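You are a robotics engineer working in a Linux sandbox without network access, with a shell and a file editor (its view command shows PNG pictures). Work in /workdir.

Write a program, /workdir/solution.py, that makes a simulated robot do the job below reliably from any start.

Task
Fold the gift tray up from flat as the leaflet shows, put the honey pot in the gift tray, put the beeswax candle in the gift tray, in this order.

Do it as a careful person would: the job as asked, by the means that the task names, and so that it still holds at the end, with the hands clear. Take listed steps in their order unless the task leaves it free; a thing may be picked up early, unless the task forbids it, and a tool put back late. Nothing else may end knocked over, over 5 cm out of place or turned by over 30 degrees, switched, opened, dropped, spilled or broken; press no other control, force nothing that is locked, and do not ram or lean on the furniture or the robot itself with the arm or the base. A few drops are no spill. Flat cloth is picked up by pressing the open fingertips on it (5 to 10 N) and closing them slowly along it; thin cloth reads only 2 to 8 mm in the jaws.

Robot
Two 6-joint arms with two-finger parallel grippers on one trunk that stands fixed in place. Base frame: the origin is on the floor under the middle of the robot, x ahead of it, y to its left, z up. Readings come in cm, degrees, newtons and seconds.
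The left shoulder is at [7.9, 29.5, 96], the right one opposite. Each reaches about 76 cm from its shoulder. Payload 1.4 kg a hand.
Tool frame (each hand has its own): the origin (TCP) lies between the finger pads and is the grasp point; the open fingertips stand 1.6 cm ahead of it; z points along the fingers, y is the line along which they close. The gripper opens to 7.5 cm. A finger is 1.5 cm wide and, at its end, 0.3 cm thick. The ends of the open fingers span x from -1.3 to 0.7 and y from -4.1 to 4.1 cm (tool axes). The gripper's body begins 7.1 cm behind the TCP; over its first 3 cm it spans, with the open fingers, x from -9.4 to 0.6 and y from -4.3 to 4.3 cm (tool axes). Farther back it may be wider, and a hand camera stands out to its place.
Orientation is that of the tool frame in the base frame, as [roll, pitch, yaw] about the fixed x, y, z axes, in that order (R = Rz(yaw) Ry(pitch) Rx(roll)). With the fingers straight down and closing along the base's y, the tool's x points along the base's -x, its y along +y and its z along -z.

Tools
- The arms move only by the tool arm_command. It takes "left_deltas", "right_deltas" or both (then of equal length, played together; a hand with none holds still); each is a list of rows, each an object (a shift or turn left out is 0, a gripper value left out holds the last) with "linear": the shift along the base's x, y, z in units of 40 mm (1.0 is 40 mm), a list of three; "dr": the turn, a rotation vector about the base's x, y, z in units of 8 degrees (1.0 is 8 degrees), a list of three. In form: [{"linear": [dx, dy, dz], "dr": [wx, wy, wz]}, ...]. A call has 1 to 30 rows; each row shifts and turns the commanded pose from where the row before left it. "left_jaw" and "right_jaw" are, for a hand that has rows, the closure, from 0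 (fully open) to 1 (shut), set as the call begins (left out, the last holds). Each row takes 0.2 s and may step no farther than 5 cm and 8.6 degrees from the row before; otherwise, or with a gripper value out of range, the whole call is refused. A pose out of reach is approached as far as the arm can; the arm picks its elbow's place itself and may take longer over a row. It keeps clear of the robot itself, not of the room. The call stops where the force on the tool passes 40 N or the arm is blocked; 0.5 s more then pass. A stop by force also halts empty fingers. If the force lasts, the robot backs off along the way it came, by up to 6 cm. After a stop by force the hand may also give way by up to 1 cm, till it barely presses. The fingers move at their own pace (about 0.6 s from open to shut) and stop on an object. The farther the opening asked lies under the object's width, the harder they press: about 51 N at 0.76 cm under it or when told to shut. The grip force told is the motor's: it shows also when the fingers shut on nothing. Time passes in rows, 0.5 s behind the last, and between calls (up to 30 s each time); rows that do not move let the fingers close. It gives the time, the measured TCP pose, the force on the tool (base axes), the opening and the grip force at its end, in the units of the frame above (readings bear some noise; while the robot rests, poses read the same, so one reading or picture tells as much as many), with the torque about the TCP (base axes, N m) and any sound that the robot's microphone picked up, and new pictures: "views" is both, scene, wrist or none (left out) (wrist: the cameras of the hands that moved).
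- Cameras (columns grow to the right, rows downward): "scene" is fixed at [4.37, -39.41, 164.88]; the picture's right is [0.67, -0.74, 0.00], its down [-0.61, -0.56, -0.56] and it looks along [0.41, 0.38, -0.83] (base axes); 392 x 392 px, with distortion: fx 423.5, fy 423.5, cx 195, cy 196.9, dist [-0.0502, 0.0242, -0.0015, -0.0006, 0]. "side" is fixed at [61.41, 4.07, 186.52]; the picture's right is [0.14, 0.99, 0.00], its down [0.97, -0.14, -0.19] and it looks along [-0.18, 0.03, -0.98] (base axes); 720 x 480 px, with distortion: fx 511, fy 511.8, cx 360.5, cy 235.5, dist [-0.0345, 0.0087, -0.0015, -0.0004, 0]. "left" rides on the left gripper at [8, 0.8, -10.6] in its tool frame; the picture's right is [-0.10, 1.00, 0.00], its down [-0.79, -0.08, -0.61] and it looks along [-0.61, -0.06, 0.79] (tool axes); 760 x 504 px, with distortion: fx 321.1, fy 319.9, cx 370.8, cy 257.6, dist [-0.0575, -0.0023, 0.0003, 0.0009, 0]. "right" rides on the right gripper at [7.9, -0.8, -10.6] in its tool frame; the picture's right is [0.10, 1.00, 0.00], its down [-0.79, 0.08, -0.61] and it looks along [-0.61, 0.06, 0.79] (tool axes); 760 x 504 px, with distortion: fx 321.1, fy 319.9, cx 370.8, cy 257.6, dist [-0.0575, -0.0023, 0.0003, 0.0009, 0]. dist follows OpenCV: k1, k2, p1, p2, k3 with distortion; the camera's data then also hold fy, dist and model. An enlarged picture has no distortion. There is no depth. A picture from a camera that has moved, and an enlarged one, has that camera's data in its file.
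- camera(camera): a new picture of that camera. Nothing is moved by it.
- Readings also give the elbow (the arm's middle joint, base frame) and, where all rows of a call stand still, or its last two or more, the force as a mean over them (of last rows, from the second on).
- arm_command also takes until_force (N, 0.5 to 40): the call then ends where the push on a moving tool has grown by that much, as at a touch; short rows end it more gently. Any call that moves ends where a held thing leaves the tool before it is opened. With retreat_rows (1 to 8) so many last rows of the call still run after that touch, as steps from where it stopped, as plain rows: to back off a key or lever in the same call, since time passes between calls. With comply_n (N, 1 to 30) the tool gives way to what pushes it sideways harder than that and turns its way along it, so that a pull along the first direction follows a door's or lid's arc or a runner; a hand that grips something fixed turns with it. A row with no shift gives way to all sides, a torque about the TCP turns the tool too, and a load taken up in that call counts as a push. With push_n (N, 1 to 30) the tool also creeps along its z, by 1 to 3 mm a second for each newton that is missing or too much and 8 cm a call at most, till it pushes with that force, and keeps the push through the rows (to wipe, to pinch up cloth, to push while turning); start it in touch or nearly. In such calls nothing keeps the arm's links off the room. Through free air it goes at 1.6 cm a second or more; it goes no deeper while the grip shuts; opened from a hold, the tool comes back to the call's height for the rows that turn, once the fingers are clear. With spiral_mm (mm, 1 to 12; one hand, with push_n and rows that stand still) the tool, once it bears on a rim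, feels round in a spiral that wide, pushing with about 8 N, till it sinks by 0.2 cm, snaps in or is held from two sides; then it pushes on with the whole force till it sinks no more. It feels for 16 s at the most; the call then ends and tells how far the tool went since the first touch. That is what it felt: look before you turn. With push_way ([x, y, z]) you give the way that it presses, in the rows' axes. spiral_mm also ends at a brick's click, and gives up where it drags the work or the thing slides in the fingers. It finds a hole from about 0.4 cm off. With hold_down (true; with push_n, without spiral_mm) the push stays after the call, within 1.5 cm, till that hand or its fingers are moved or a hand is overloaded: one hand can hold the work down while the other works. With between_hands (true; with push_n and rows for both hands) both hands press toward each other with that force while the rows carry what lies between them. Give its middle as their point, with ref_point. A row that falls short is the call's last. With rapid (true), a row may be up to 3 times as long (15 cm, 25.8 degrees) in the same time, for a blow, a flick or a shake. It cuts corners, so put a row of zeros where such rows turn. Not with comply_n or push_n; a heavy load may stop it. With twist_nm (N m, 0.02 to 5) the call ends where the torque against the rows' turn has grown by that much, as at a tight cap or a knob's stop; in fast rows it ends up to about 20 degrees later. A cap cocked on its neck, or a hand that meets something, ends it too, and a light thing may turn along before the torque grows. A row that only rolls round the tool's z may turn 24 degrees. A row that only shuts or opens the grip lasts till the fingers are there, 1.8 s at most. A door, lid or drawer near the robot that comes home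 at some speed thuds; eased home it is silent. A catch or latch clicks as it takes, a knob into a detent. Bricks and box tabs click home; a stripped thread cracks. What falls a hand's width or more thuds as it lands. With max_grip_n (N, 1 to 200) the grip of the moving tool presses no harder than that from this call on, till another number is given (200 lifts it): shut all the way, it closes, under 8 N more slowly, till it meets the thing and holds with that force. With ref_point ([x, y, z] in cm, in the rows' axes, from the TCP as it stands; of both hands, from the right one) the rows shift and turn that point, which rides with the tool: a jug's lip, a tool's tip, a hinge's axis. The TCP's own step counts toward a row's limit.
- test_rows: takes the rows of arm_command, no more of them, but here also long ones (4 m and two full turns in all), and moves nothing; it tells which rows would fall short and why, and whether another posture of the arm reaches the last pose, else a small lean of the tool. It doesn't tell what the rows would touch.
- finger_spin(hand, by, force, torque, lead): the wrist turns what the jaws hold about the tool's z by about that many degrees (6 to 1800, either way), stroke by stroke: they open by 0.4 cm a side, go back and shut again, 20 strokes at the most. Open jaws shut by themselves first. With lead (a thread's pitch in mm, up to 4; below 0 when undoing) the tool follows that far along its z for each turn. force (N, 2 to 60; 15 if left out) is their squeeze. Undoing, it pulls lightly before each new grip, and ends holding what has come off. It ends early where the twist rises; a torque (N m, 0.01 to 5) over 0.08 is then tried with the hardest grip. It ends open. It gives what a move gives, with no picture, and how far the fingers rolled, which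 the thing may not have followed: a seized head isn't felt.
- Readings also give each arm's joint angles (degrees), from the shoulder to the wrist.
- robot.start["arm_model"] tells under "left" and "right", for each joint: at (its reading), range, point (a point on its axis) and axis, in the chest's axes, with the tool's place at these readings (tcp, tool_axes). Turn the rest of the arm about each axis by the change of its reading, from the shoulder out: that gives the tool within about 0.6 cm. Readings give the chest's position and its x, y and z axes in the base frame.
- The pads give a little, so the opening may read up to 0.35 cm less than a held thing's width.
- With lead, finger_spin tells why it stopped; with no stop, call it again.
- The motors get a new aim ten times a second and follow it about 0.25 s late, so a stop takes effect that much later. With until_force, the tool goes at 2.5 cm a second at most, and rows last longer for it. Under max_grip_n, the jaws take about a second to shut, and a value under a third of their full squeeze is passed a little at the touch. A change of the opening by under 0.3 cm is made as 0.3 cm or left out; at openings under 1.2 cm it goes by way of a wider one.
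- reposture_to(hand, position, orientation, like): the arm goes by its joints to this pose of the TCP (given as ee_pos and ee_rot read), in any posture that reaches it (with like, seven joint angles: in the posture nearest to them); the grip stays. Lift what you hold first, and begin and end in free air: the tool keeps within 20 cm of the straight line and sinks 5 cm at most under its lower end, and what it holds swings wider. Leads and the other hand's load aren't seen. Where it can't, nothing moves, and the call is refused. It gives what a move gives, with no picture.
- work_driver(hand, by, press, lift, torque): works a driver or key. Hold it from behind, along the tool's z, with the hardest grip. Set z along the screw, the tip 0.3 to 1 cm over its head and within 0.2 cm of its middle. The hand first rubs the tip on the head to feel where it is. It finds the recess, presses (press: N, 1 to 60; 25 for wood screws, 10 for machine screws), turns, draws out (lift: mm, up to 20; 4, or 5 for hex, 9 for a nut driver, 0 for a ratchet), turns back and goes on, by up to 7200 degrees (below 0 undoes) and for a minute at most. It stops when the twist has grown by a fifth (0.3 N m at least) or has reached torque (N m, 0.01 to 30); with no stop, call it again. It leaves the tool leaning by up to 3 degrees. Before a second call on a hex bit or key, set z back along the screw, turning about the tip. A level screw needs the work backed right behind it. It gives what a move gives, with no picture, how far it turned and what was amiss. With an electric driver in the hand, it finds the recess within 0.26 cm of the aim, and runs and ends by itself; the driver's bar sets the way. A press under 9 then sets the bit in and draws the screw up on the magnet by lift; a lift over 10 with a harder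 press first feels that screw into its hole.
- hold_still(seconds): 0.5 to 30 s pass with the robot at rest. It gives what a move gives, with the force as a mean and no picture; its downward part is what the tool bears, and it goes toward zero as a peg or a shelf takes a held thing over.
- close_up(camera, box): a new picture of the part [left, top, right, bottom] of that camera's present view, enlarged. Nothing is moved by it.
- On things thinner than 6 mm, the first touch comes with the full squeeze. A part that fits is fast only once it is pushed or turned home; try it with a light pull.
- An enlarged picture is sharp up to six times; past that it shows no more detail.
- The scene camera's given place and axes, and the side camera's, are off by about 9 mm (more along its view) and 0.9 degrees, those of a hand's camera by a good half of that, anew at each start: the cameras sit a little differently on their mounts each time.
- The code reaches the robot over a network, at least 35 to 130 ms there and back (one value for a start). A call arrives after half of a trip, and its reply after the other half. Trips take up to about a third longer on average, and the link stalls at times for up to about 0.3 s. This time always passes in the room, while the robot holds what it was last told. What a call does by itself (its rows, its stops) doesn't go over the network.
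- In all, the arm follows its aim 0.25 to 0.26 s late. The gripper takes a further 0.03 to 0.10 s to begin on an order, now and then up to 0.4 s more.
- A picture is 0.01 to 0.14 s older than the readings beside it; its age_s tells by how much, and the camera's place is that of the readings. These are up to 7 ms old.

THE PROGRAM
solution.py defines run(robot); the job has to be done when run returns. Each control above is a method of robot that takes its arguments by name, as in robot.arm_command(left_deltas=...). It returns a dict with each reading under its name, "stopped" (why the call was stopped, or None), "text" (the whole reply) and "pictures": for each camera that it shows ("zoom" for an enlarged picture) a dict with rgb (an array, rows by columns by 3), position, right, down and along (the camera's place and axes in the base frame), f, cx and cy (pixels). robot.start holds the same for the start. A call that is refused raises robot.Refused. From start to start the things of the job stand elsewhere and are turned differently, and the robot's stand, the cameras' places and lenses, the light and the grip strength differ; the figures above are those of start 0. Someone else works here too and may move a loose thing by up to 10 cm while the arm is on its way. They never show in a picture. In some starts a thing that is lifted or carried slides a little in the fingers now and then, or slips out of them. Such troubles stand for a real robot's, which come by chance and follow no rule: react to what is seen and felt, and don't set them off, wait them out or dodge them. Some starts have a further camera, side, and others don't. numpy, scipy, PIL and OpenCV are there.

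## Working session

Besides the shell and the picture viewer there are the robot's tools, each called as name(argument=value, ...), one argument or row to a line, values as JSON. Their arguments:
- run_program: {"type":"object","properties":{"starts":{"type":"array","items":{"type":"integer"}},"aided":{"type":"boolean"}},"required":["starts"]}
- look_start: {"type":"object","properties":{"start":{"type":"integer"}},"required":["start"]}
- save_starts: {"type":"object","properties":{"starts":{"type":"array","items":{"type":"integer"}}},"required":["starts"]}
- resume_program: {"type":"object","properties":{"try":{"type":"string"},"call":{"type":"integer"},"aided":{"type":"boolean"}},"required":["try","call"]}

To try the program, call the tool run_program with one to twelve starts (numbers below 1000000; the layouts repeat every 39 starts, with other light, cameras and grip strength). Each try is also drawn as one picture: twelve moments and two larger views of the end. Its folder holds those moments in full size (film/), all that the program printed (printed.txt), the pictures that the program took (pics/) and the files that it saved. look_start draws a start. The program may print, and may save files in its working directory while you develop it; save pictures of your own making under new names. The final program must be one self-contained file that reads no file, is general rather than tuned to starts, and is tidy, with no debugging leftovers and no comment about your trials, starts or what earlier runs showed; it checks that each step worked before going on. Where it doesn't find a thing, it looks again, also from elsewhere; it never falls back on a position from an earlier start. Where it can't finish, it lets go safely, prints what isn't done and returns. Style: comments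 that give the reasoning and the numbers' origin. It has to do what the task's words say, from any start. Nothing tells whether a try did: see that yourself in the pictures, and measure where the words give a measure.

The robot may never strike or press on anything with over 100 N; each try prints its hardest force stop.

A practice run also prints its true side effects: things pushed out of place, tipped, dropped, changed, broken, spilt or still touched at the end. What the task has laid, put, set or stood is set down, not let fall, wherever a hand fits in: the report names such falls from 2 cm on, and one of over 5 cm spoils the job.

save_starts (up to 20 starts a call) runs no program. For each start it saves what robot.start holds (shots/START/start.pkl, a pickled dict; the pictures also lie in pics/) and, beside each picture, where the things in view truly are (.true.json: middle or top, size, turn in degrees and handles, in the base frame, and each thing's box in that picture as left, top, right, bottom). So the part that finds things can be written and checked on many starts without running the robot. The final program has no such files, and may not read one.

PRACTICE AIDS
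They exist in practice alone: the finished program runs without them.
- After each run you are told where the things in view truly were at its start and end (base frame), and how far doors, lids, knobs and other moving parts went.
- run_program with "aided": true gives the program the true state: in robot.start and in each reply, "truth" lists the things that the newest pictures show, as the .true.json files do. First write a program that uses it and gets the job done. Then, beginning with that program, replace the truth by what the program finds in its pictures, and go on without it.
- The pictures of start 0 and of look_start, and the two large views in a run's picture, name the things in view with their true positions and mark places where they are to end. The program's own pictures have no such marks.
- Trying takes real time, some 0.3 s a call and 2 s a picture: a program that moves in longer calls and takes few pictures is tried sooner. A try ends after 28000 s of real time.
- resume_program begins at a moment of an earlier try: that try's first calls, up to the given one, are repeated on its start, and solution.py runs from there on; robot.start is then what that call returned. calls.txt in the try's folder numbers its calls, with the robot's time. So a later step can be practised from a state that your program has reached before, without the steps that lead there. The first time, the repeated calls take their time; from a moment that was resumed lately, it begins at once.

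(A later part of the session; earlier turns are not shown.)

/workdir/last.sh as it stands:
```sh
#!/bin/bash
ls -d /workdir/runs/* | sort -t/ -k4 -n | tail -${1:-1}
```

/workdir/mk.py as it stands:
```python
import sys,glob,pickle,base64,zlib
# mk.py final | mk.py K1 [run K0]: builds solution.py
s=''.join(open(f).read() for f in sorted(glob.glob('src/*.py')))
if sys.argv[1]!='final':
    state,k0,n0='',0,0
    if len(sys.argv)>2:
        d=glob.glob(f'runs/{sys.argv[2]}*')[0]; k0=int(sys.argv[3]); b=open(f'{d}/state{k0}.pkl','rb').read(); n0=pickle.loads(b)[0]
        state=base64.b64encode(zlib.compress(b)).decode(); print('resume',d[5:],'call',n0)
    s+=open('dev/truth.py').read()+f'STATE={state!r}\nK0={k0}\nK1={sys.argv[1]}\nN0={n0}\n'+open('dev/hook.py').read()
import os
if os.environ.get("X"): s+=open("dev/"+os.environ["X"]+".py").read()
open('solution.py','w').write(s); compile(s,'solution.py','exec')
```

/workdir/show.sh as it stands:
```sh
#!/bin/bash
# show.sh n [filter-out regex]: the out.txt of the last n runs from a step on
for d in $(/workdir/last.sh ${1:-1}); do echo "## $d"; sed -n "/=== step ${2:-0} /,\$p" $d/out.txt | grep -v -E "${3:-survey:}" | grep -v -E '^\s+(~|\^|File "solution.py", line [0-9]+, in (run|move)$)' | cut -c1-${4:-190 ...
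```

```bash
cd /workdir && cat src/d_see.py
```

```text
# ---------------------------------------------------------------- seeing

class View:
    """One picture with its camera; the camera's pose may be corrected by a fit."""

    def __init__(self, picture):
        self.rgb = np.asarray(picture["rgb"])
        self.position = np.array(picture["position"], float)
        self.axes = np.array([picture["right"], picture["down"], picture["along"]], float)
        self.focal = np.array([picture["f"], picture.get("fy", picture["f"])], float)
        self.centre = np.array([picture["cx"], picture["cy"]], float)
        self.dist = picture.get("dist", [0.0] * 5)
        red, green, blue = cv2.split(cv2.GaussianBlur(self.rgb.astype(np.float32), (0, 0), 0.7))
        # Green against blue is 0.6 to 0.9 on the yellow card, lit or shaded, and under 0.35 on wood.
        self.yellow = (green - blue) / (green + blue + 16)
        dark = (np.maximum(red, green) < 62) & (self.yellow < 0.42)
        # Broad dark areas are the robot's hands; the card's dark cut edges are too thin to count.
        self.hidden = cv2.dilate(cv2.morphologyEx(dark.astype(np.uint8), cv2.MORPH_OPEN, np.ones((9, 9))),
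                                 np.ones((7, 7))).astype(np.float32)
        # +1 where the picture is yellow, -1 where it is not, 0 where a hand is in the way.
        self.vote = np.clip((self.yellow - 0.4) / 0.1, -1, 1) * (1 - self.hidden)

    def project(self, points):
        local = (np.asarray(points, float) - self.position) @ self.axes.T
        depth = np.maximum(local[..., 2], 1e-3)
        x, y = local[..., 0] / depth, local[..., 1] / depth
        k1, k2, p1, p2, k3 = self.dist
        r = np.minimum(x * x + y * y, 3.0)
        gain = 1 + k1 * r + k2 * r * r + k3 * r ** 3
        bent = np.stack([x * gain + 2 * p1 * x * y + p2 * (r + 2 * x * x),
                         y * gain + p1 * (r + 2 * y * y) + 2 * p2 * x * y], -1)
        return np.clip(bent * self.focal + self.centre, -1e4, 1e4)

    def ground(self, pixel, height):
        """Where the ray through a pixel meets a level plane."""
        lens = np.array([[self.focal[0], 0, self.centre[0]], [0, self.focal[1], self.centre[1]], [0, 0, 1]])
        ray = np.r_[cv2.undistortPoints(np.array([[pixel]], float), lens, np.array(self.dist))[0, 0], 1] @ self.axes
        return self.position + ray * (height - self.position[2]) / min(ray[2], -1e-3)

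    def sample(self, image, pixels, outside=0.0):
        pixels = pixels.astype(np.float32)
        return cv2.remap(image, pixels[..., 0], pixels[..., 1], cv2.INTER_LINEAR,
                         borderMode=cv2.BORDER_CONSTANT, borderValue=outside)


def face_edges(tray, eye):
    """Edge points on the faces that are turned to the eye, and their outward directions."""
    rotations, shifts = tray.frames()
    rotation = rotations[EDGE_PANEL]
    points = np.einsum("nij,nj->ni", rotation, EDGE_PLACE) + shifts[EDGE_PANEL]
    normal = rotation[:, :, 2]
    side = np.sign(np.einsum("ni,ni->n", eye - points, normal))
    return points + normal * side[:, None] * CARD / 2, np.einsum("nij,nj->ni", rotation, EDGE_OUT)


def covered(tray, eye, points, own=None):
    """Whether a panel (other than each point's own) lies between the eye and the points."""
    hit = np.zeros(len(points), bool)
    for k, (rotation, shift, panel) in enumerate(zip(*tray.frames(), PANELS.values())):
        a, b = (eye - shift) @ rotation, (points - shift) @ rotation
        t = a[2] / np.where(abs(a[2] - b[:, 2]) < 1e-9, 1e-9, a[2] - b[:, 2])
        cross = a[:2] + t[:, None] * (b[:, :2] - a[:2])
        outline = np.array(panel[3])
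        edge = np.roll(outline, -1, 0) - outline
        offset = cross[:, None] - outline
        area = edge[:, 0] * offset[..., 1] - edge[:, 1] * offset[..., 0]
        inside = (area >= 0).all(1) | (area <= 0).all(1)
        hit |= inside & (t > 0) & (t < 1) & (True if own is None else own != k)
    return hit


def match_edges(view, tray, reach):
    """Looks across each visible model edge, up to reach pixels, for where the yellow ends.

    Returns which points were looked at, which were found, where, and the direction looked along.
    """
    points, outward = face_edges(tray, view.position)
    pixels = view.project(points)
    across = view.project(points + 0.05 * outward) - pixels
    along = view.project(points + 0.05 * np.cross(tray.frames()[0][EDGE_PANEL][:, :, 2], outward)) - pixels
    normal = along[:, ::-1] * [1, -1] / (np.linalg.norm(along, axis=1, keepdims=True) + 1e-9)
    spread = np.einsum("ni,ni->n", normal, across)
    normal *= np.sign(spread)[:, None]
    # A face seen nearly edge-on (under 2.5 px per cm) shows too little yellow. An edge with more
    # card behind it shows only where its brown cut face is turned to the camera.
    to_eye = view.position - points
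    to_eye /= np.linalg.norm(to_eye, axis=1, keepdims=True)
    behind = covered(tray, view.position, view.position + 3 * (points + 0.3 * outward - view.position), EDGE_PANEL)
    usable = (abs(spread) > 0.125) & ~covered(tray, view.position, points - 0.15 * outward, EDGE_PANEL)
    usable &= ~behind | (np.einsum("ni,ni->n", outward, to_eye) > 0.3) | (EDGE_PANEL == 0)
    usable &= view.sample(view.hidden, pixels[None], 1.0)[0] < 0.5
    steps = np.arange(-reach - 3, reach + 4)
    line = pixels[:, None] + steps[None, :, None] * normal[:, None]
    profile = view.sample(view.yellow, line)
    inner = (profile[:, :-6] + profile[:, 1:-5] + profile[:, 2:-4]) / 3
    drop = inner - (profile[:, 4:-2] + profile[:, 5:-1]) / 2
    drop[(inner < 0.45) | (view.sample(view.hidden, line, 1.0)[:, 3:-3] > 0.5)] = 0
    weight = np.minimum(drop, 0.35) * np.exp(-0.5 * (steps[3:-3] / reach) ** 2) + 0.1 * drop
    peak = (drop >= np.roll(drop, 1, 1)) & (drop >= np.roll(drop, -1, 1))
    peak[:, [0, -1]] = False
    best = np.argmax(weight * peak, 1)
    rows = np.arange(len(best))
    found = usable & peak[rows, best] & (drop[rows, best] > 0.17)
    before, here, after = (drop[rows, np.clip(best + k, 0, 2 * reach)] for k in (-1, 0, 1))
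    fine = np.clip(0.5 * (before - after) / np.minimum(before - 2 * here + after, -1e-6), -0.5, 0.5)
    return usable, found, pixels + (best - reach + fine)[:, None] * normal, normal


def search(views, tray, span, step, yaw_span, yaw_step):
    """The tray shifted and turned on a grid to where its outline best parts yellow from the rest."""
    probes = []
    for view in views:
        points, outward = (a[EDGE_PANEL > 0][::3] for a in face_edges(tray, view.position))
        outside = points + max(0.6, step / 2) * outward
        outside = outside[~covered(tray, view.position, view.position + 3 * (outside - view.position))]
        inside = points - max(0.6, step / 2) * outward
        probes.append((np.r_[inside, outside] - tray.middle, np.r_[np.ones(len(inside)), -np.ones(len(outside))]))
    steps = step * np.arange(-round(span / step), round(span / step) + 1)
    shifts = np.array([[x, y, 0] for x in steps for y in steps])
    yaws = yaw_step * np.arange(-round(yaw_span / yaw_step), round(yaw_span / yaw_step) + 1)
    score = np.array([sum(view.sample(view.vote, view.project((tray.middle + shifts)[:, None]
                                                               + points @ turn(yaw * UP).T)) @ signs
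                          for view, (points, signs) in zip(views, probes)) for yaw in yaws])
    # Among equal scores the nearest place wins.
    score = score - 0.3 * length(shifts) / step - 0.3 * abs(yaws)[:, None] / yaw_step
    yaw, shift = np.unravel_index(score.argmax(), score.shape)
    return tray.copy().move(yaws[yaw] * UP, tray.middle, shifts[shift])


def find_fingertips(views, guesses):
    """The two open fingertips: the top of what stays dark in all of one hand's pictures, near each guess."""
    bright = cv2.GaussianBlur(np.max([view.rgb.max(2) for view in views], 0).astype(np.float32), (0, 0), 0.6)
    tips = []
    for left, top in guesses.astype(int) - 45:
        patch = cv2.resize(bright[top:top + 130, left:left + 90], None, fx=3, fy=3)
        dark = cv2.morphologyEx((patch < np.percentile(patch, [8, 70]).mean()).astype(np.uint8),
                                cv2.MORPH_OPEN, np.ones((7, 7)))
        labels = ndimage.label(dark)[0]
        rows, columns = np.nonzero(labels == np.bincount(labels[-1], minlength=2)[1:].argmax() + 1)
        if len(rows) == 0 or rows.min() == 0:
            return None
        tips.append([left + (columns[rows < rows.min() + 6].mean() - 1) / 3, top + (rows.min() - 1) / 3])
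    return np.array(tips)


def find_table_edge(views, y):
    """x of the table's front edge at y: the longest straight step from dark to the table's pale wood."""
    xs, ys = np.arange(5, 50, 0.1), np.arange(-30, 30, 0.5)
    best = (0.0, None)
    for slope in np.arange(-0.06, 0.061, 0.01):
        grid = np.stack(np.broadcast_arrays(xs[:, None] + slope * ys, y + ys, TABLE), -1)
        support = np.zeros(len(xs) - 6)
        for view in views:
            pixels = view.project(grid)
            blue = view.sample(view.rgb[..., 2].astype(np.float32), pixels, np.nan)
            yellow = view.sample(view.yellow, pixels) > 0.55
            wood = np.percentile(view.rgb[..., 2], 80)
            step = np.clip((blue[6:] - blue[:-6]) / wood, 0, 0.6) * (blue[6:] > 0.5 * wood)
            support += np.nansum(step * ~yellow[:-6], 1)
        support = ndimage.gaussian_filter1d(support, 2.0)
        best = max(best, (support.max(), xs[3 + support.argmax()]), key=lambda pair: pair[0])
    # A full step of 0.6 along 12 cm is the least that counts.
    return best[1] if best[0] > 0.6 * 24 else None


# Radius against height of the two things, as measured in pictures.
SHAPES = {"honey pot": np.array([[2.55, 0.1], [2.6, 4.9], [2.55, 6.5]]),
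          "beeswax candle": np.array([[2.2, 0.1], [2.3, 1.0], [2.15, 2.0], [1.8, 3.0], [1.25, 4.0], [0.5, 4.7]])}


def outline_score(view, shape, feet, offset, tray=None):
    """For each foot point, how much more deeply coloured it is just inside the thing's outline than outside."""
    red, green, blue = cv2.split(view.rgb.astype(np.float32))
    colour = np.clip(((red - blue) / (red + blue + 16) - 0.3) / 0.3, 0, 1)
    usable = 1 - view.hidden
    for corners in tray.outlines() if tray else []:
        if ((corners - view.position) @ view.axes[2]).min() > 1:
            hull = cv2.convexHull(view.project(corners).astype(np.int32))
            cv2.polylines(cv2.fillConvexPoly(usable, hull, 0), [hull], True, 0, 9)
    ray = feet + 3 * UP - view.position
    level = np.cross(ray, UP)
    rising = np.cross(level, ray)
    around = np.arange(0, 360, 12)[:, None, None]
    normal = cos(around) * level / length(level)[:, None] + sin(around) * rising / length(rising)[:, None]
    flat = length(normal[..., :2])[..., None] + 1e-6
    radius, height = shape[(flat * shape[:, 0] + normal[..., 2:] * shape[:, 1]).argmax(-1)].transpose(2, 0, 1)
    rim = feet + radius[..., None] * normal * [1, 1, 0] / flat + height[..., None] * UP
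    inside, outside = view.project(rim - offset * normal), view.project(rim + offset * normal)
    seen = view.sample(usable, inside) * view.sample(usable, outside)
    return (seen * (view.sample(colour, inside) - view.sample(colour, outside))).mean(0)


def orangeness(view, foot):
    """How far the reddest part of what stands there leans to red: honey is above 0.22, wax and card below."""
    points = foot + np.mgrid[-1.5:1.6:0.5, -1.5:1.6:0.5, 0.5:4.6:0.5].reshape(3, -1).T
    red, green, blue = view.sample(view.rgb.astype(np.float32), view.project(points)[None])[0].T
    deep = (red - blue) / (red + blue + 16) > 0.5
    return np.percentile(((red - green) / (red + green + 1))[deep], 85) if deep.sum() > 60 else np.nan


def find_thing(name, sights, low, high):
    """The foot of a thing that stands between two corners on the table, from (view, tray) pairs, or None."""
    shape = SHAPES[name]
    feet = np.mgrid[low[0]:high[0], low[1]:high[1], TABLE:TABLE + 1].reshape(3, -1).T
    scores = np.array([outline_score(view, shape, feet, 0.8, tray) for view, tray in sights])
    # The leaflet's yellow drawings stand off the table, so no two views agree on a place for them.
    total = scores.sum(0)
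    for _ in range(6):
        best = total.argmax()
        if scores[:, best].max() > 0.35:
            clear = [view for (view, _), score in zip(sights, scores[:, best]) if score > 0.7 * scores[:, best].max()]
            hues = [hue for hue in (orangeness(view, feet[best]) for view in clear) if not np.isnan(hue)]
            if hues and (np.median(hues) > 0.22) == (name == "honey pot"):
                near = feet[best] + np.mgrid[-1.5:1.55:0.1, -1.5:1.55:0.1, 0:1].reshape(3, -1).T
                return near[sum(outline_score(view, shape, near, 0.25, tray) for view, tray in sights).argmax()]
        total[length(feet - feet[best]) < 6] = -1
    return None


class Tracker:
    """A Kalman filter over both arms' calibration and the tray, fed with the card's edges in hand pictures.

    The hands truly lie some degrees and millimetres from their readings. Constant joint offsets,
    a shift of the arm and the camera's seat explain that to about 1 mm and 0.4 degrees.
    """

    ARM_SPREAD = np.r_[[0.5] * 3, [0.4] * 3, [1.0, 1.0, 1.0, 1.5, 1.5, 2.0], [0.7] * 3]
    # The corner of each open finger that its camera sees as the tip, in tool axes from the TCP.
    FINGERTIPS = np.array([[0.72, -3.92, 1.55], [0.72, 3.92, 1.55]])

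    def __init__(self, arms):
        self.arms = arms
        self.tray = Tray(np.r_[42.0, 0.0, TABLE, np.zeros(3 + len(HINGES))])
        self.spread = np.diag(np.r_[self.ARM_SPREAD, self.ARM_SPREAD, np.full(len(self.tray.state), 0.2)] ** 2)
        self.doubt(10, 30)

    def reset(self, index, spread):
        self.spread[index, :] = self.spread[:, index] = 0
        self.spread[index, index] = spread ** 2

    def doubt(self, shift, yaw, lean=0.0, folds=None):
        """Says how far off the tray's state may be now that it was handled; without lean it lies on the table."""
        for k, spread in enumerate([shift, shift, shift if lean else 0.03, lean + 0.15, lean + 0.15, yaw]):
            self.reset(30 + k, spread)
        for hinge, spread in (folds or {}).items():
            self.reset(36 + HINGES.index(hinge), spread)

    def part(self, arm):
        return slice(0, 15) if arm is self.arms[0] else slice(15, 30)

    @property
    def state(self):
        return np.r_[self.arms[0].error, self.arms[1].error, self.tray.state]

    def store(self, state, spread):
        for arm in self.arms:
            arm.error = state[self.part(arm)].copy()
        self.tray.state[:] = state[30:48]
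        self.spread = spread[:48, :48].copy()

    def seat_camera(self, arm, views):
        """Finds how the camera sits on its hand from where it sees the open fingertips."""
        view, state = views[0], self.state

        def tips(x):
            arm.place_camera(view, Pose(TIP, np.eye(3)), x[self.part(arm)])
            return view.project(self.FINGERTIPS).ravel()

        joints, guess = arm.joints_in(view), tips(state)
        slope = np.array([tips(state + step) - guess for step in 0.01 * np.eye(48)]).T / 0.01
        arm.place_camera(view, arm.true_pose(joints, np.zeros(15)), np.zeros(15))
        seen = find_fingertips(views, guess.reshape(2, 2))
        if seen is None:
            return False
        miss = seen.ravel() - guess
        weight = np.linalg.inv(slope @ self.spread @ slope.T + 1.5 ** 2 * np.eye(4))
        if miss @ weight @ miss > 25:
            return False
        gain = self.spread @ slope.T @ weight
        self.store(state + gain @ miss, self.spread - gain @ slope @ self.spread)
        return True

    def fit(self, arm, view, joints, span=1.5, yaw_span=6.0, loaded=False):
        """Corrects the state from one picture and the camera's pose in it. Returns how well it fits; 0 if not."""
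        # The last six numbers are this one picture's unexplained hand pose, which grows under load.
        wobble = np.repeat([0.4, 1.2] if loaded else [0.12, 0.4], 3)
        prior = np.r_[self.state, np.zeros(6)]
        spread = np.diag(np.r_[np.zeros(48), wobble ** 2])
        spread[:48, :48] = self.spread
        precision = np.linalg.inv(spread)

        def model(x):
            hand = arm.true_pose(joints, x[self.part(arm)])
            arm.place_camera(view, hand.turned(x[51:], hand.point).moved(x[48:51]), x[self.part(arm)])
            return Tray(x[30:48])

        def misses(x):
            points = face_edges(model(x), eye)[0][found]
            return np.einsum("ni,ni->n", view.project(points) - pixels[found], normals[found])

        state = prior.copy()
        tray = model(state)
        if span > 3:
            tray = search([view], tray, span, 1.5, yaw_span, 5.0)
        state[30:48] = search([view], tray, min(span, 2.0), 0.5, min(yaw_span, 6.0), 2.0).state
        free = np.r_[np.arange(48)[self.part(arm)], 30:54]
        for reach in (16, 16, 10, 6, 4):
            usable, found, pixels, normals = match_edges(view, model(state), reach)
            eye = view.position
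            if found.sum() < 25:
                break
            miss, slope = misses(state), np.zeros((found.sum(), len(state)))
            slope[:, free] = np.array([misses(state + step) - miss for step in 0.01 * np.eye(54)[free]]).T / 0.01
            start, left = state, miss
            for _ in range(4):
                weighted = slope.T / (reach / 3) ** 2 / (1 + (4 * left / reach) ** 2)
                spread = np.linalg.inv(precision + weighted @ slope)
                state = prior + spread @ weighted @ (slope @ (start - prior) - miss)
                left = miss + slope @ (state - start)
        usable, found, pixels, normals = match_edges(view, model(state), 3)
        self.quality = usable.sum(), found.sum(), (state - prior) @ precision @ (state - prior)
        if found.sum() < max(25, 0.55 * usable.sum()) or self.quality[2] > 70:
            model(prior)
            return 0
        self.store(state, spread)
        return found.sum() - usable.sum() / 2
```

```bash
cd /workdir && cat dev/hook.py dev/truth.py; python3 mk.py 10 028_start3 4
```

```text
# ======== development hook
import pickle,time,traceback,base64,zlib
from PIL import Image
OUT=open('out.txt','w'); LOG=[]
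def say(*a): print(*a,file=OUT,flush=True)
class Proxy:
    def __init__(s,robot): s._r=robot; s.start=robot.start; s.Refused=robot.Refused; s.n=N0; s.truth=robot.start.get('truth'); s.clock=robot.start.get('clock',0); s.log('start',{},robot.start)
    def log(s,name,kw,r):
        d={k:v for k,v in r.items() if k!='pictures'}
        d['cams']={c:{a:b for a,b in p.items() if a!='rgb'} for c,p in r.get('pictures',{}).items()}
        for c,p in r.get('pictures',{}).items(): Image.fromarray(p['rgb']).save(f'p{s.n:03d}_{c}.png',compress_level=1)
        d['call']=name; d['kw']=kw; d['n']=s.n; s.last=r
        if r.get('pictures') and 'truth' in r: s.truth=r['truth']
        s.clock=r.get('clock',s.clock); LOG.append(d)
        with open('log.pkl','ab') as f: pickle.dump(d,f)
    def __getattr__(s,name):
        def f(**kw):
            try: r=getattr(s._r,name)(**kw)
            except s.Refused as e: say('REFUSED',name,e); raise
            s.n+=1; s.log(name,kw,r)
            if name=='test_rows' and 'short' in r['text']: say('   test',r['text'][:8],r['text'][r['text'].find('('):][:90])
            x=[f'{k}={v}' for k,v in r.items() if ('reach' in k or 'sound' in k or k=='stopped') and v]
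            if x: say('   !!',s.n,x)
            return r
        return f
def st(t):
    f=lambda k:'/'.join('%d'%round(t[h]) if t[h]==t[h] else '?' for h in HINGES if h[0] in k)
    s=t.state; return (f'({s[0]:.1f},{s[1]:.1f},{s[2]-74:.1f}) l{np.round(s[3])+0:.0f},{np.round(s[4])+0:.0f} y{s[5]:.1f} W{f("wall")} E{f("ear")} O{f(("outer","top","inner"))}').replace(' E0/0/0/0','').replace(' O0/0/0/0/0/0','').replace(' l0,0','').replace(' W0/0','')
def install(job):
    P=job.robot; fit0=Tracker.fit; move0=Mover.move; choose0=Mover.choose
    def fit(self,arm,view,joints,*a,**k):
        pre=pickle.dumps(([x.__dict__ for x in self.arms],self.tray.state,self.spread,arm.name,joints,a,k,{x:y for x,y in view.__dict__.items() if np.size(y)<20}))
        ok=fit0(self,arm,view,joints,*a,**k); fit.n+=1
        open(f'f{fit.n:03d}.pkl','wb').write(pre); Image.fromarray(view.rgb).save(f'f{fit.n:03d}.png',compress_level=1)
        Image.fromarray(draw(view,self.tray)).save(f'o{fit.n:03d}.jpg',quality=85)
        T=st(true_tray(P.truth,self.tray)) if P.truth else ''
        say(f'{P.n} fit{fit.n}',arm.name[0],'ok' if ok else 'BAD','%d/%d m%.0f'%(self.quality[1],self.quality[0],self.quality[2]),st(self.tray),*(['| T',T] if T!=fit.T else [])); fit.T=T
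        return ok
    fit.n=0; fit.T=''; Tracker.fit=fit
    def move(self,paths,*a,**k):
        try: return move0(self,paths,*a,**k)
        finally:
            who=traceback.extract_stack(limit=6); who=[w for w in who[:-1] if w.name not in('go','grip','travel','pinch')][-1]
            for arm in {**paths,**(k.get('gaps') or {})}:
                e=inverse(arm.side,*arm.sent)[0]-arm.measured
                say(f'{P.n} t{P.clock:.0f} {who.name}:{who.lineno}',arm.name[0],','.join('%.1f'%x for x in arm.aim.point-[0,0,74]),'off',','.join('%.1f'%x for x in arm.pose.point-arm.aim.point),'%.0f°'%length(turn_vector(arm.pose.axes@arm.aim.axes.T)),'gap',arm.gap,*(['F',np.round(arm.force)] if arm.force.any() else []))
                with open('lag.pkl','ab') as f: pickle.dump((arm.name,arm.planned,arm.way,e,arm.force,k.get('pace',1),k.get('rest',0),who.name,who.lineno),f)
    Mover.move=move
    def choose(self,options,what,*a,**k):
        options=list(options); r=choose0(self,options,what,*a,**k); sc=[o[0] for o in options if o[1] is r[0]]
        say('   choose',what,len(options),'best %.1f took %.1f'%(max(o[0] for o in options),sc[0]),[x for x in r[1:] if isinstance(x,(tuple,int,float))],*[f'{arm.name[0]} cam{angle_of(*p[-1].axes[:2,0]):.0f} tilt{np.degrees(np.arccos(-p[-1].axes[2,2])):.0f} way{angle_of(*p[-1].axes[:2,2]):.0f}' for arm,p in r[0].items()]); return r
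    Mover.choose=choose
def checkpoint(job,k):
    d={a:b for a,b in job.__dict__.items() if a!='robot'}
    open(f'state{k}.pkl','wb').write(pickle.dumps((job.robot.n,flat(d)))); say(f'=== step {k} call {job.robot.n} t{job.robot.clock:.0f}')
def flat(d):
    T=d['tracker']; r={k:v for k,v in d.items() if k not in('arms','tracker','tray')}
    return dict(rest=r,arms=[a.__dict__ for a in d['arms']],tray=T.tray.state,spread=T.spread)
def run(robot):
    P=Proxy(robot)
    if STATE:
        s=pickle.loads(zlib.decompress(base64.b64decode(STATE)))[1]; job=Job.__new__(Job); job.robot=P; job.arms=[Arm.__new__(Arm) for _ in range(2)]
        for a,d in zip(job.arms,s['arms']): a.__dict__.update(d)
        job.tracker=Tracker(job.arms); job.tray=job.tracker.tray; job.tray.state[:]=s['tray']; job.tracker.spread=s['spread']; job.__dict__.update(s['rest'])
    else: job=Job(P)
    install(job)
    try:
        for k in range(K0,K1):
            checkpoint(job,k)
            if k==0: job.survey(); say('edge',job.edge,job.things); continue
            step=job.next_fold()
            if not step: break
            say('>>>',step[0].__name__,[x for x in step[1:] if isinstance(x,int)]); step[0](*step[1:]); say('<<<',st(job.tray),'| T',st(true_tray(P.truth,job.tray)) if P.truth else '')
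        else: checkpoint(job,k+1)
        print('reached the end of step',k)
    except Exception as e:
        say(traceback.format_exc()); print('FAILED in step',k,e)
np.set_printoptions(precision=2,suppress=True,linewidth=220)
TN={('wall',-1):'front wall',('wall',1):'back wall'}
for e,en in((-1,'left'),(1,'right')):
    for s,sn in((-1,'front'),(1,'back')): TN['ear',e,s]=f'{en} {sn} ear'
    TN['outer',e]=f'{en} outer wall'; TN['top',e]=f'{en} wall top'; TN['inner',e]=f'{en} inner wall'
def true_tray(truth,like=None):
    """truth as a Tray; with like, in that tray's sense of u (nan where unseen)"""
    T={t['name'].replace('gift tray ',''):t for t in truth}
    g=T.get('gift tray',{'centre':[np.nan]*3,'yaw':np.nan,'tilt':np.nan})
    tr=Tray(np.r_[g['centre'][:2],g['centre'][2]-0.1,g['tilt'],0,g['yaw'],np.full(12,np.nan)]); f=1
    if like is not None:
        votes=[]
        for h,n in TN.items():
            if n in T and h[0] in('wall','outer'):
                l=like.local(np.array(T[n]['pivot'])); votes.append(np.sign(l[1 if h[0]=='wall' else 0])*h[1])
        if (abs(wrap(g['yaw']-like.yaw))>90 if 'gift tray' in T else sum(votes)<0): f=-1; tr.state[5]=wrap(tr.yaw+180)
    for h,n in TN.items():
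        if n in T: tr[(h[0],)+tuple(f*x for x in h[1:])]=T[n]['now']
    return tr
def draw(view,tray,reach=3):
    im=view.rgb.copy(); us,fo,px,nm=match_edges(view,tray,reach)
    P=view.project(face_edges(tray,view.position)[0])
    for p,u,f in zip(P,us,fo):
        if u: cv2.circle(im,(int(round(p[0])),int(round(p[1]))),1,(0,255,0) if f else (255,0,0),-1)
    return im
resume 028_start3 call 91
```

resume_program(
  try="028_start3",
  call=91,
  aided=true,
)

```text
start 3: the program ran to its end; ended at 240 s after 83 calls; force stops 0; side effects: none; picture: runs/031_start3/film.png
truly, at the start (base frame, cm): gift tray middle [39.7, -2.0, 74.1], turned 68.0 degrees; honey pot middle [46.1, 36.5, 77.2], turned -99.0 degrees; gift tray inside top [39.3, -1.9, 74.3], turned 68.0 degrees; beeswax candle middle [44.3, -27.4, 76.7], turned -88.0 degrees; gift tray right back ear middle [36.1, 11.2, 74.1], turned to -0.0 degrees (shut 90.0, open 0.0); gift tray back wall middle [32.0, 1.0, 74.1], turned to -0.0 degrees (shut 90.0, open 0.0); gift tray right outer wall middle [43.9, 8.7, 74.1], turned to 0.0 degrees (shut 90.0, open 0.0); gift tray right wall top middle [45.0, 11.4, 74.1], turned to -0.0 degrees (shut 90.0, open 0.0); gift tray right inner wall middle [46.1, 14.2, 74.1], turned to -0.0 degrees (shut 90.0, open 0.0); gift tray right front ear middle [51.3, 5.1, 74.1], turned to -0.0 degrees (shut 90.0, open 0.0); gift tray left back ear middle [28.0, -9.2, 74.1], turned to 0.0 degrees (shut 90.0, open 0.0); gift tray front wall middle [47.4, -5.1, 74.1], turned to -0.0 degrees (shut 90.0, open 0.0); gift tray left outer wall middle [35.4, -12.7, 74.1], turned to 0.0 degrees (shut 90.0, open 0.0); gift tray left wall top middle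 [34.3, -15.5, 74.1], turned to -0.0 degrees (shut 90.0, open 0.0); gift tray left front ear middle [43.2, -15.2, 74.1], turned to -0.0 degrees (shut 90.0, open 0.0); gift tray left inner wall middle [33.2, -18.2, 74.1], turned to -0.0 degrees (shut 90.0, open 0.0)
truly, at the end (base frame, cm): gift tray middle [33.7, -0.5, 74.1], turned 89.0 degrees; honey pot middle [46.1, 36.5, 77.2], turned -99.0 degrees; gift tray inside top [33.3, -0.5, 74.3], turned 89.0 degrees; beeswax candle middle [44.3, -27.4, 76.7], turned -88.0 degrees; gift tray right back ear middle [27.1, 10.6, 76.4], turned to 0.5 degrees (shut 90.0, open 0.0); gift tray left back ear middle [26.6, -11.3, 76.4], turned to 0.6 degrees (shut 90.0, open 0.0); gift tray right front ear middle [40.3, 10.3, 76.5], turned to 0.9 degrees (shut 90.0, open 0.0); gift tray left front ear middle [39.9, -11.6, 76.5], turned to 0.5 degrees (shut 90.0, open 0.0); gift tray right wall top middle [34.0, 14.0, 74.2], turned to 0.0 degrees (shut 90.0, open 0.0); gift tray right inner wall middle [34.0, 16.9, 74.2], turned to 0.0 degrees (shut 90.0, open 0.0); gift tray left wall top middle [33.4, -15.0, 74.2], turned to 0.4 degrees (shut 90.0, open 0.0); gift tray left inner wall middle [33.3, -17.9, 74.2], turned to -0.0 degrees (shut 90.0, open 0.0); gift tray right outer wall middle [33.9, 11.0, 74.2], turned to 0.1 degrees (shut 90.0, open 0.0); gift tray left outer wall middle [33.4, -12.0, 74.2], turned to 0.5 degrees (shut 90.0, open 0.0); gift tray back wall middle [26.8, -0.4, 76.5], turned to 62.0 degrees (shut 90.0, open 0.0); gift tray front wall middle [40.2, -0.7, 76.7], turned to 71.1 degrees (shut 90.0, open 0.0)
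truly, parts that move: gift tray right back ear turns from 90 (shut) to 0 (open) degrees: -0 at the start, -0 to 0.5 on the way, 0.5 at the end; gift tray back wall turns from 90 (shut) to 0 (open) degrees: -0 at the start, -0 to 107.8 on the way, 62 at the end; gift tray right outer wall turns from 90 (shut) to 0 (open) degrees: 0 at the start, 0 to 1.1 on the way, 0.1 at the end; gift tray right wall top turns from 90 (shut) to 0 (open) degrees: -0 at the start, -0 to -0 on the way, 0 at the end; gift tray right inner wall turns from 90 (shut) to 0 (open) degrees: -0 at the start, -0 to -0 on the way, 0 at the end; gift tray right front ear turns from 90 (shut) to 0 (open) degrees: -0 at the start, -0 to 0.9 on the way, 0.9 at the end; gift tray left back ear turns from 90 (shut) to 0 (open) degrees: 0 at the start, 0 to 0.6 on the way, 0.6 at the end; gift tray front wall turns from 90 (shut) to 0 (open) degrees: -0 at the start, -0 to 122.8 on the way, 71.1 at the end
reached the end of step 9
```

```bash
cd /workdir && ./show.sh 1 4 'withdraw|review:|let_go|test' 170
```

```text
## /workdir/runs/031_start3
=== step 4 call 91 t114
>>> turn_across []
   choose turn the tray 29 best 7.5 took 7.5 [('wall', 1)] l cam-149 tilt41 way-93
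93 t118 turn_across:1251 l 34.7,8.4,5.6 off -0.2,0.1,-0.1 1° gap 2.99
95 fit1 l ok 87/95 m10 (32.8,-0.3,0.0) y3.3 W61/63 E-1/1/1/0 O0/0/1/0/0/0 | T (31.6,-0.7,0.0) y2.0 W63/64 E0/1/1/1
95 fit2 r ok 127/131 m1 (32.8,-0.3,0.0) y3.2 W61/63 E-1/1/1/0 O0/1/1/0/0/0
96 t120 take:1192 l 32.4,6.4,2.2 off -0.1,0.3,0.1 1° gap 2.99
97 t121 take:1193 l 32.4,6.4,2.2 off -0.1,-0.0,0.1 0° gap 0.2
98 t124 turn_across:1255 l 29.0,4.5,3.0 off -0.5,0.3,-0.3 1° gap 0.2
99 t125 turn_across:1257 l 29.0,4.5,2.3 off -0.3,0.2,0.0 1° gap 0.2
104 fit3 l ok 143/152 m2 (33.7,0.2,-0.0) y46.9 W61/61 E-1/1/0/0 O1/1/1/0/0/0 | T (32.2,-0.3,0.1) y46.0 W61/64 E0/1/1/1 O1/0/0/0/0/0
104 fit4 r ok 196/201 m4 (33.6,0.1,-0.0) y46.6 W59/62 E0/1/1/0 O0/2/2/0/0/0
<<< (33.6,0.1,-0.0) y46.6 W59/62 E0/1/1/0 O0/2/2/0/0/0 | T (32.2,-0.3,0.1) y46.0 W61/64 E0/1/1/1 O1/0/0/0/0/0
=== step 5 call 104 t130
>>> turn_across []
   choose turn the tray 24 best 7.6 took 7.5 [('wall', 1)] l cam-128 tilt42 way-70
109 t133 turn_across:1251 l 28.7,7.8,5.5 off -0.4,0.2,-0.3 1° gap 2.99
111 fit5 l ok 86/88 m3 (33.5,0.1,0.0) y46.7 W59/62 E0/1/1/0 O0/2/2/0/0/0
111 fit6 r ok 195/198 m1 (33.5,0.1,-0.0) y46.6 W59/62 E0/1/1/0 O0/2/2/0/0/0
112 t135 take:1192 l 28.6,4.7,2.1 off -0.3,0.2,-0.0 1° gap 2.99
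113 t137 take:1193 l 28.6,4.7,2.1 off 0.0,0.0,0.1 0° gap 0.2
114 t138 turn_across:1255 l 27.9,2.6,2.9 off -1.3,0.4,-0.5 3° gap 0.2
115 t139 turn_across:1257 l 27.9,2.6,2.2 off -0.3,0.2,0.0 1° gap 0.2
120 fit7 l ok 207/216 m1 (34.1,0.5,-0.0) y68.3 W58/61 E0/1/2/0 O0/1/1/0/0/0 | T (32.7,0.0,0.0) y67.0 W59/64 E0/1/1/1 O1/0/0/0/0/0
120 fit8 r ok 222/225 m2 (34.0,0.5,-0.0) y68.0 W58/62 E0/0/1/0 O0/1/1/0/0/0
<<< (34.0,0.5,-0.0) y68.0 W58/62 E0/0/1/0 O0/1/1/0/0/0 | T (32.7,0.0,0.0) y67.0 W59/64 E0/1/1/1 O1/0/0/0/0/0
=== step 6 call 120 t145
>>> turn_across []
   choose turn the tray 24 best 7.5 took 7.5 [('wall', -1)] r cam-116 tilt40 way119
122 t150 turn_across:1251 r 41.2,-4.8,5.6 off -0.3,-0.3,-0.1 1° gap 2.99
124 fit9 l ok 203/211 m1 (34.0,0.5,-0.0) y68.1 W58/61 E0/0/1/0 O0/1/1/0/0/0
124 fit10 r ok 130/152 m12 (33.9,0.5,0.0) y68.1 W59/62 E0/0/1/0 O0/1/1/0/0/0
125 t152 take:1192 r 40.2,-2.0,2.2 off -0.2,-0.0,0.2 0° gap 2.99
126 t154 take:1193 r 40.2,-2.0,2.2 off -0.1,0.0,0.1 0° gap 0.22
127 t155 turn_across:1255 r 41.2,-1.0,2.9 off 0.6,0.3,0.1 2° gap 0.2
128 t156 turn_across:1257 r 41.2,-1.0,2.2 off 0.1,-0.1,0.2 1° gap 0.2
133 fit11 l ok 241/244 m1 (34.8,0.3,-0.0) y78.1 W58/60 E0/0/1/0 O0/1/0/0/0/0 | T (33.4,-0.2,0.0) y77.0 W59/62 E0/1/1/1 O1/0/0/0/0/0
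133 fit12 r ok 244/244 m3 (34.8,0.3,-0.0) y77.8 W58/60 E1/0/1/0 O0/1/1/0/0/0
<<< (34.8,0.3,-0.0) y77.8 W58/60 E1/0/1/0 O0/1/1/0/0/0 | T (33.4,-0.2,0.0) y77.0 W59/62 E0/1/1/1 O1/0/0/0/0/0
=== step 7 call 133 t163
>>> set_wall [1]
   choose push a wall over 1182 best 3.2 took 3.2 [] l cam-135 tilt30 way-45 r cam176 tilt28 way45
135 t167 pin:1281 l 24.4,5.1,7.9 off -0.3,0.3,-0.2 1° gap 0.0
135 t167 pin:1281 r 34.9,-6.9,5.9 off -0.4,-0.3,-0.3 1° gap 0.0
137 fit13 l ok 126/135 m12 (34.8,0.2,0.0) y78.0 W58/60 E0/0/1/0 O0/1/1/0/1/1
137 fit14 r ok 191/207 m7 (34.8,0.3,0.0) y78.1 W58/60 E1/0/1/0 O0/1/1/0/0/0
138 t169 press:827 r 36.9,-4.9,1.5 off -0.0,-0.3,-0.2 1° gap 0.0
139 t173 press:828 r 36.9,-4.9,0.7 off -0.2,-0.8,-0.2 2° gap 0.0 F [  0.   0. -11.]
140 fit15 l ok 121/126 m3 (34.8,0.1,0.0) y78.4 W58/60 E1/0/1/0 O0/2/1/0/0/0
141 t178 set_wall:1307 l 32.6,3.0,2.5 off -2.5,0.7,-1.3 5° gap 0.0 F [ 1. -0. -2.]
143 t186 set_wall:1309 l 24.4,4.8,7.9 off 0.4,-0.3,0.4 1° gap 0.0
144 t188 unpin:1291 r 34.9,-7.4,5.8 off 0.4,0.5,0.3 1° gap 0.0
147 fit16 l ok 168/244 m3 (35.3,0.5,-0.0) y74.4 W89/60 E1/2/1/0 O-1/1/0/0/1/1 | T (34.1,0.0,0.0) y73.0 W64/62 E0/1/1/1
147 fit17 r ok 176/180 m1 (35.3,0.5,-0.0) y74.3 W89/59 E1/2/1/0 O-1/1/0/0/0/0
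147 fit18 l ok 167/176 m2 (35.3,0.5,-0.0) y74.4 W70/60 E1/0/1/0 O-1/1/0/0/0/0
147 fit19 r ok 248/248 m2 (35.3,0.5,-0.0) y74.3 W62/60 E0/-1/1/0 O-1/1/1/0/0/0
147 fit20 l ok 225/225 m5 (35.3,0.5,-0.0) y74.4 W63/60 E0/0/1/0 O-1/1/0/0/0/0
147 fit21 r ok 247/247 m2 (35.3,0.5,-0.0) y74.2 W63/60 E0/-1/1/0 O-1/1/1/0/0/0
<<< (35.3,0.5,-0.0) y74.2 W63/60 E0/-1/1/0 O-1/1/1/0/0/0 | T (34.1,0.0,0.0) y73.0 W64/62 E0/1/1/1
=== step 8 call 147 t192
>>> turn_across []
   choose turn the tray 38 best 10.5 took 10.5 [('wall', 1)] l cam75 tilt40 way-52
149 t199 turn_across:1251 l 27.7,5.0,5.6 off -0.5,0.6,-0.6 2° gap 2.99
151 fit22 l ok 89/116 m7 (35.3,0.4,-0.0) y74.2 W63/60 E0/-1/1/0 O-1/1/1/0/0/1
151 fit23 r ok 240/241 m1 (35.3,0.4,-0.0) y74.1 W62/60 E0/-2/1/0 O-1/2/1/0/0/1
152 t201 take:1192 l 28.9,2.2,2.2 off -0.1,0.4,-0.4 1° gap 2.99
153 t202 take:1193 l 28.9,2.2,2.2 off 0.1,0.2,-0.2 0° gap 0.2
154 t204 turn_across:1255 l 28.4,0.2,2.7 off -0.0,-0.1,-0.0 0° gap 0.2
155 t205 turn_across:1257 l 28.4,0.2,2.0 off -0.1,0.1,-0.0 0° gap 0.2
160 fit24 l ok 245/247 m2 (35.0,0.0,-0.0) y90.0 W61/60 E0/1/1/0 O-1/1/0/1/0/1 | T (33.7,-0.5,0.0) y89.0 W62/62 E0/1/1/1 O0/0/0/1/0/0
160 fit25 r ok 250/252 m4 (34.9,0.0,-0.0) y89.7 W61/59 E0/0/1/0 O-1/1/0/0/0/1
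<<< (34.9,0.0,-0.0) y89.7 W61/59 E0/0/1/0 O-1/1/0/0/0/1 | T (33.7,-0.5,0.0) y89.0 W62/62 E0/1/1/1 O0/0/0/1/0/0
=== step 9 call 160 t213
>>> set_wall [-1]
   choose push a wall over 1284 best 2.8 took 2.8 [] r cam139 tilt30 way90 l cam-135 tilt28 way-45
162 t217 pin:1281 r 46.1,-3.3,7.9 off -0.4,-0.1,0.0 0° gap 0.0
162 t217 pin:1281 l 30.6,6.8,5.7 off -0.7,0.3,-0.4 1° gap 0.0
164 fit26 l ok 116/118 m2 (34.9,-0.1,-0.0) y89.8 W61/60 E0/0/1/0 O-1/1/0/1/0/0
164 fit27 r ok 101/101 m2 (34.9,-0.0,-0.0) y89.8 W61/60 E0/0/1/0 O-1/1/0/1/0/0
165 t219 press:827 l 32.6,4.8,1.2 off -0.1,0.2,-0.2 1° gap 0.0
166 t222 press:828 l 32.6,4.8,0.4 off -0.4,0.7,-0.3 2° gap 0.0 F [  0.   0. -11.]
167 fit28 r ok 99/101 m0 (34.8,-0.0,-0.0) y89.9 W61/60 E0/0/1/0 O-1/1/0/1/0/0
168 t227 set_wall:1307 r 38.0,-3.3,2.3 off 1.6,-0.1,0.3 3° gap 0.0 F [-1.  0. -2.]
170 t236 set_wall:1309 r 46.0,-3.3,7.9 off -0.0,0.1,-0.4 0° gap 0.0
171 t237 unpin:1291 l 30.3,7.2,5.5 off 0.6,-0.4,0.4 2° gap 0.0
174 fit29 l ok 249/251 m6 (35.0,-0.0,-0.0) y89.8 W61/69 E0/0/1/0 O-1/1/0/0/0/1 | T (33.7,-0.5,0.0) y89.0 W62/71 E0/1/1/0
174 fit30 r ok 249/251 m2 (35.0,-0.0,-0.0) y89.6 W61/69 E0/0/1/0 O0/1/0/0/0/0
174 fit31 l ok 249/251 m1 (35.0,0.0,-0.0) y89.8 W61/69 E0/0/2/0 O0/1/0/0/0/1
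174 fit32 r ok 249/251 m3 (35.0,-0.0,-0.0) y89.6 W61/69 E0/0/1/0 O0/1/0/0/0/0
174 fit33 l ok 249/251 m6 (35.0,-0.0,-0.0) y89.8 W61/69 E0/1/1/0 O0/1/0/0/0/1
174 fit34 r ok 249/251 m3 (35.0,-0.0,-0.0) y89.6 W61/69 E0/0/1/0 O0/1/0/0/0/0
<<< (35.0,-0.0,-0.0) y89.6 W61/69 E0/0/1/0 O0/1/0/0/0/0 | T (33.7,-0.5,0.0) y89.0 W62/71 E0/1/1/0
=== step 10 call 174 t240
```

```bash
cd /workdir && cat lg.py; python3 lg.py 31 139 143 left_force left_wrist_torque left_ee_pos| cut -c1-250;  python3 lg.py 31 166 170 right_force right_wrist_torque right_ee_pos | cut -c1-250; python3 - <<'E'
import pickle,numpy as np
np.set_printoptions(precision=2,suppress=True,linewidth=200)
f=open('runs/031_start3/lag.pkl','rb')
while 1:
    try: x=pickle.load(f)
    except EOFError: break
    if x[7]=='set_wall' or x[4].any(): print(x[0],x[1],x[2],x[3],x[4],x[7:])
E
```

```text
import pickle,sys,glob
def many(f):
    with open(f,'rb') as h:
        while True:
            try: yield pickle.load(h)
            except EOFError: return
d=glob.glob(f'/workdir/runs/{sys.argv[1]}*')[0]; keys=sys.argv[4:]
for r in many(d+'/log.pkl'):
    if int(sys.argv[2])<=r['n']<=int(sys.argv[3]): print(r['n'],r['call'],*[r.get(k) for k in keys])
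right [ 32.49  31.64 124.82   0.8   85.27  33.97] [ 1.  1.  1. -1.  1.  1.] [0.65 4.38 2.39 3.4  2.08 0.19] [  0.   0. -11.] ('press', 828)
left [ 39.66  21.72 141.67 -13.79  87.84  87.95] [-1.  1. -1. -1. -1. -1.] [-0.79  0.69 -2.09 -3.48  3.24  0.26] [ 1.35 -0.29 -2.08] ('set_wall', 1307)
left [ 49.61  -4.76 154.59  -0.3   92.81  96.58] [ 1. -1. -1.  1.  1.  1.] [ 0.38 -0.89 -0.8   1.77  0.6   0.55] [0. 0. 0.] ('set_wall', 1309)
left [ 36.6   25.62 142.31 -16.14  86.23  84.58] [ 1.    1.    0.35 -1.    1.    1.  ] [ 0.32  4.    1.86  4.64  3.   -0.3 ] [  0.   0. -11.] ('press', 828)
right [ 22.73  41.24 109.44  21.41  63.78  71.  ] [ 1.   -0.18  1.   -1.    1.    1.  ] [ 1.25  0.99  1.57  3.81  0.59 -0.32] [-1.39  0.   -2.08] ('set_wall', 1307)
right [18.85 48.06 80.7  45.35 63.   66.71] [-1. -1. -1.  1. -1. -1.] [-0.58 -1.43 -1.19  1.61 -1.12 -1.07] [0. 0. 0.] ('set_wall', 1309)Traceback (most recent call last):
  File "/workdir/lg.py", line 7, in <module>
    d=glob.glob(f'/workdir/runs/{sys.argv[1]}*')[0]; keys=sys.argv[4:]
      ~~~~~~~~~~~~~~~~~~~~~~~~~~~~~~~~~~~~~~~~~~^^^
IndexError: list index out of range
Traceback (most recent call last):
  File "/workdir/lg.py", line 7, in <module>
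    d=glob.glob(f'/workdir/runs/{sys.argv[1]}*')[0]; keys=sys.argv[4:]
      ~~~~~~~~~~~~~~~~~~~~~~~~~~~~~~~~~~~~~~~~~~^^^
IndexError: list index out of range
```

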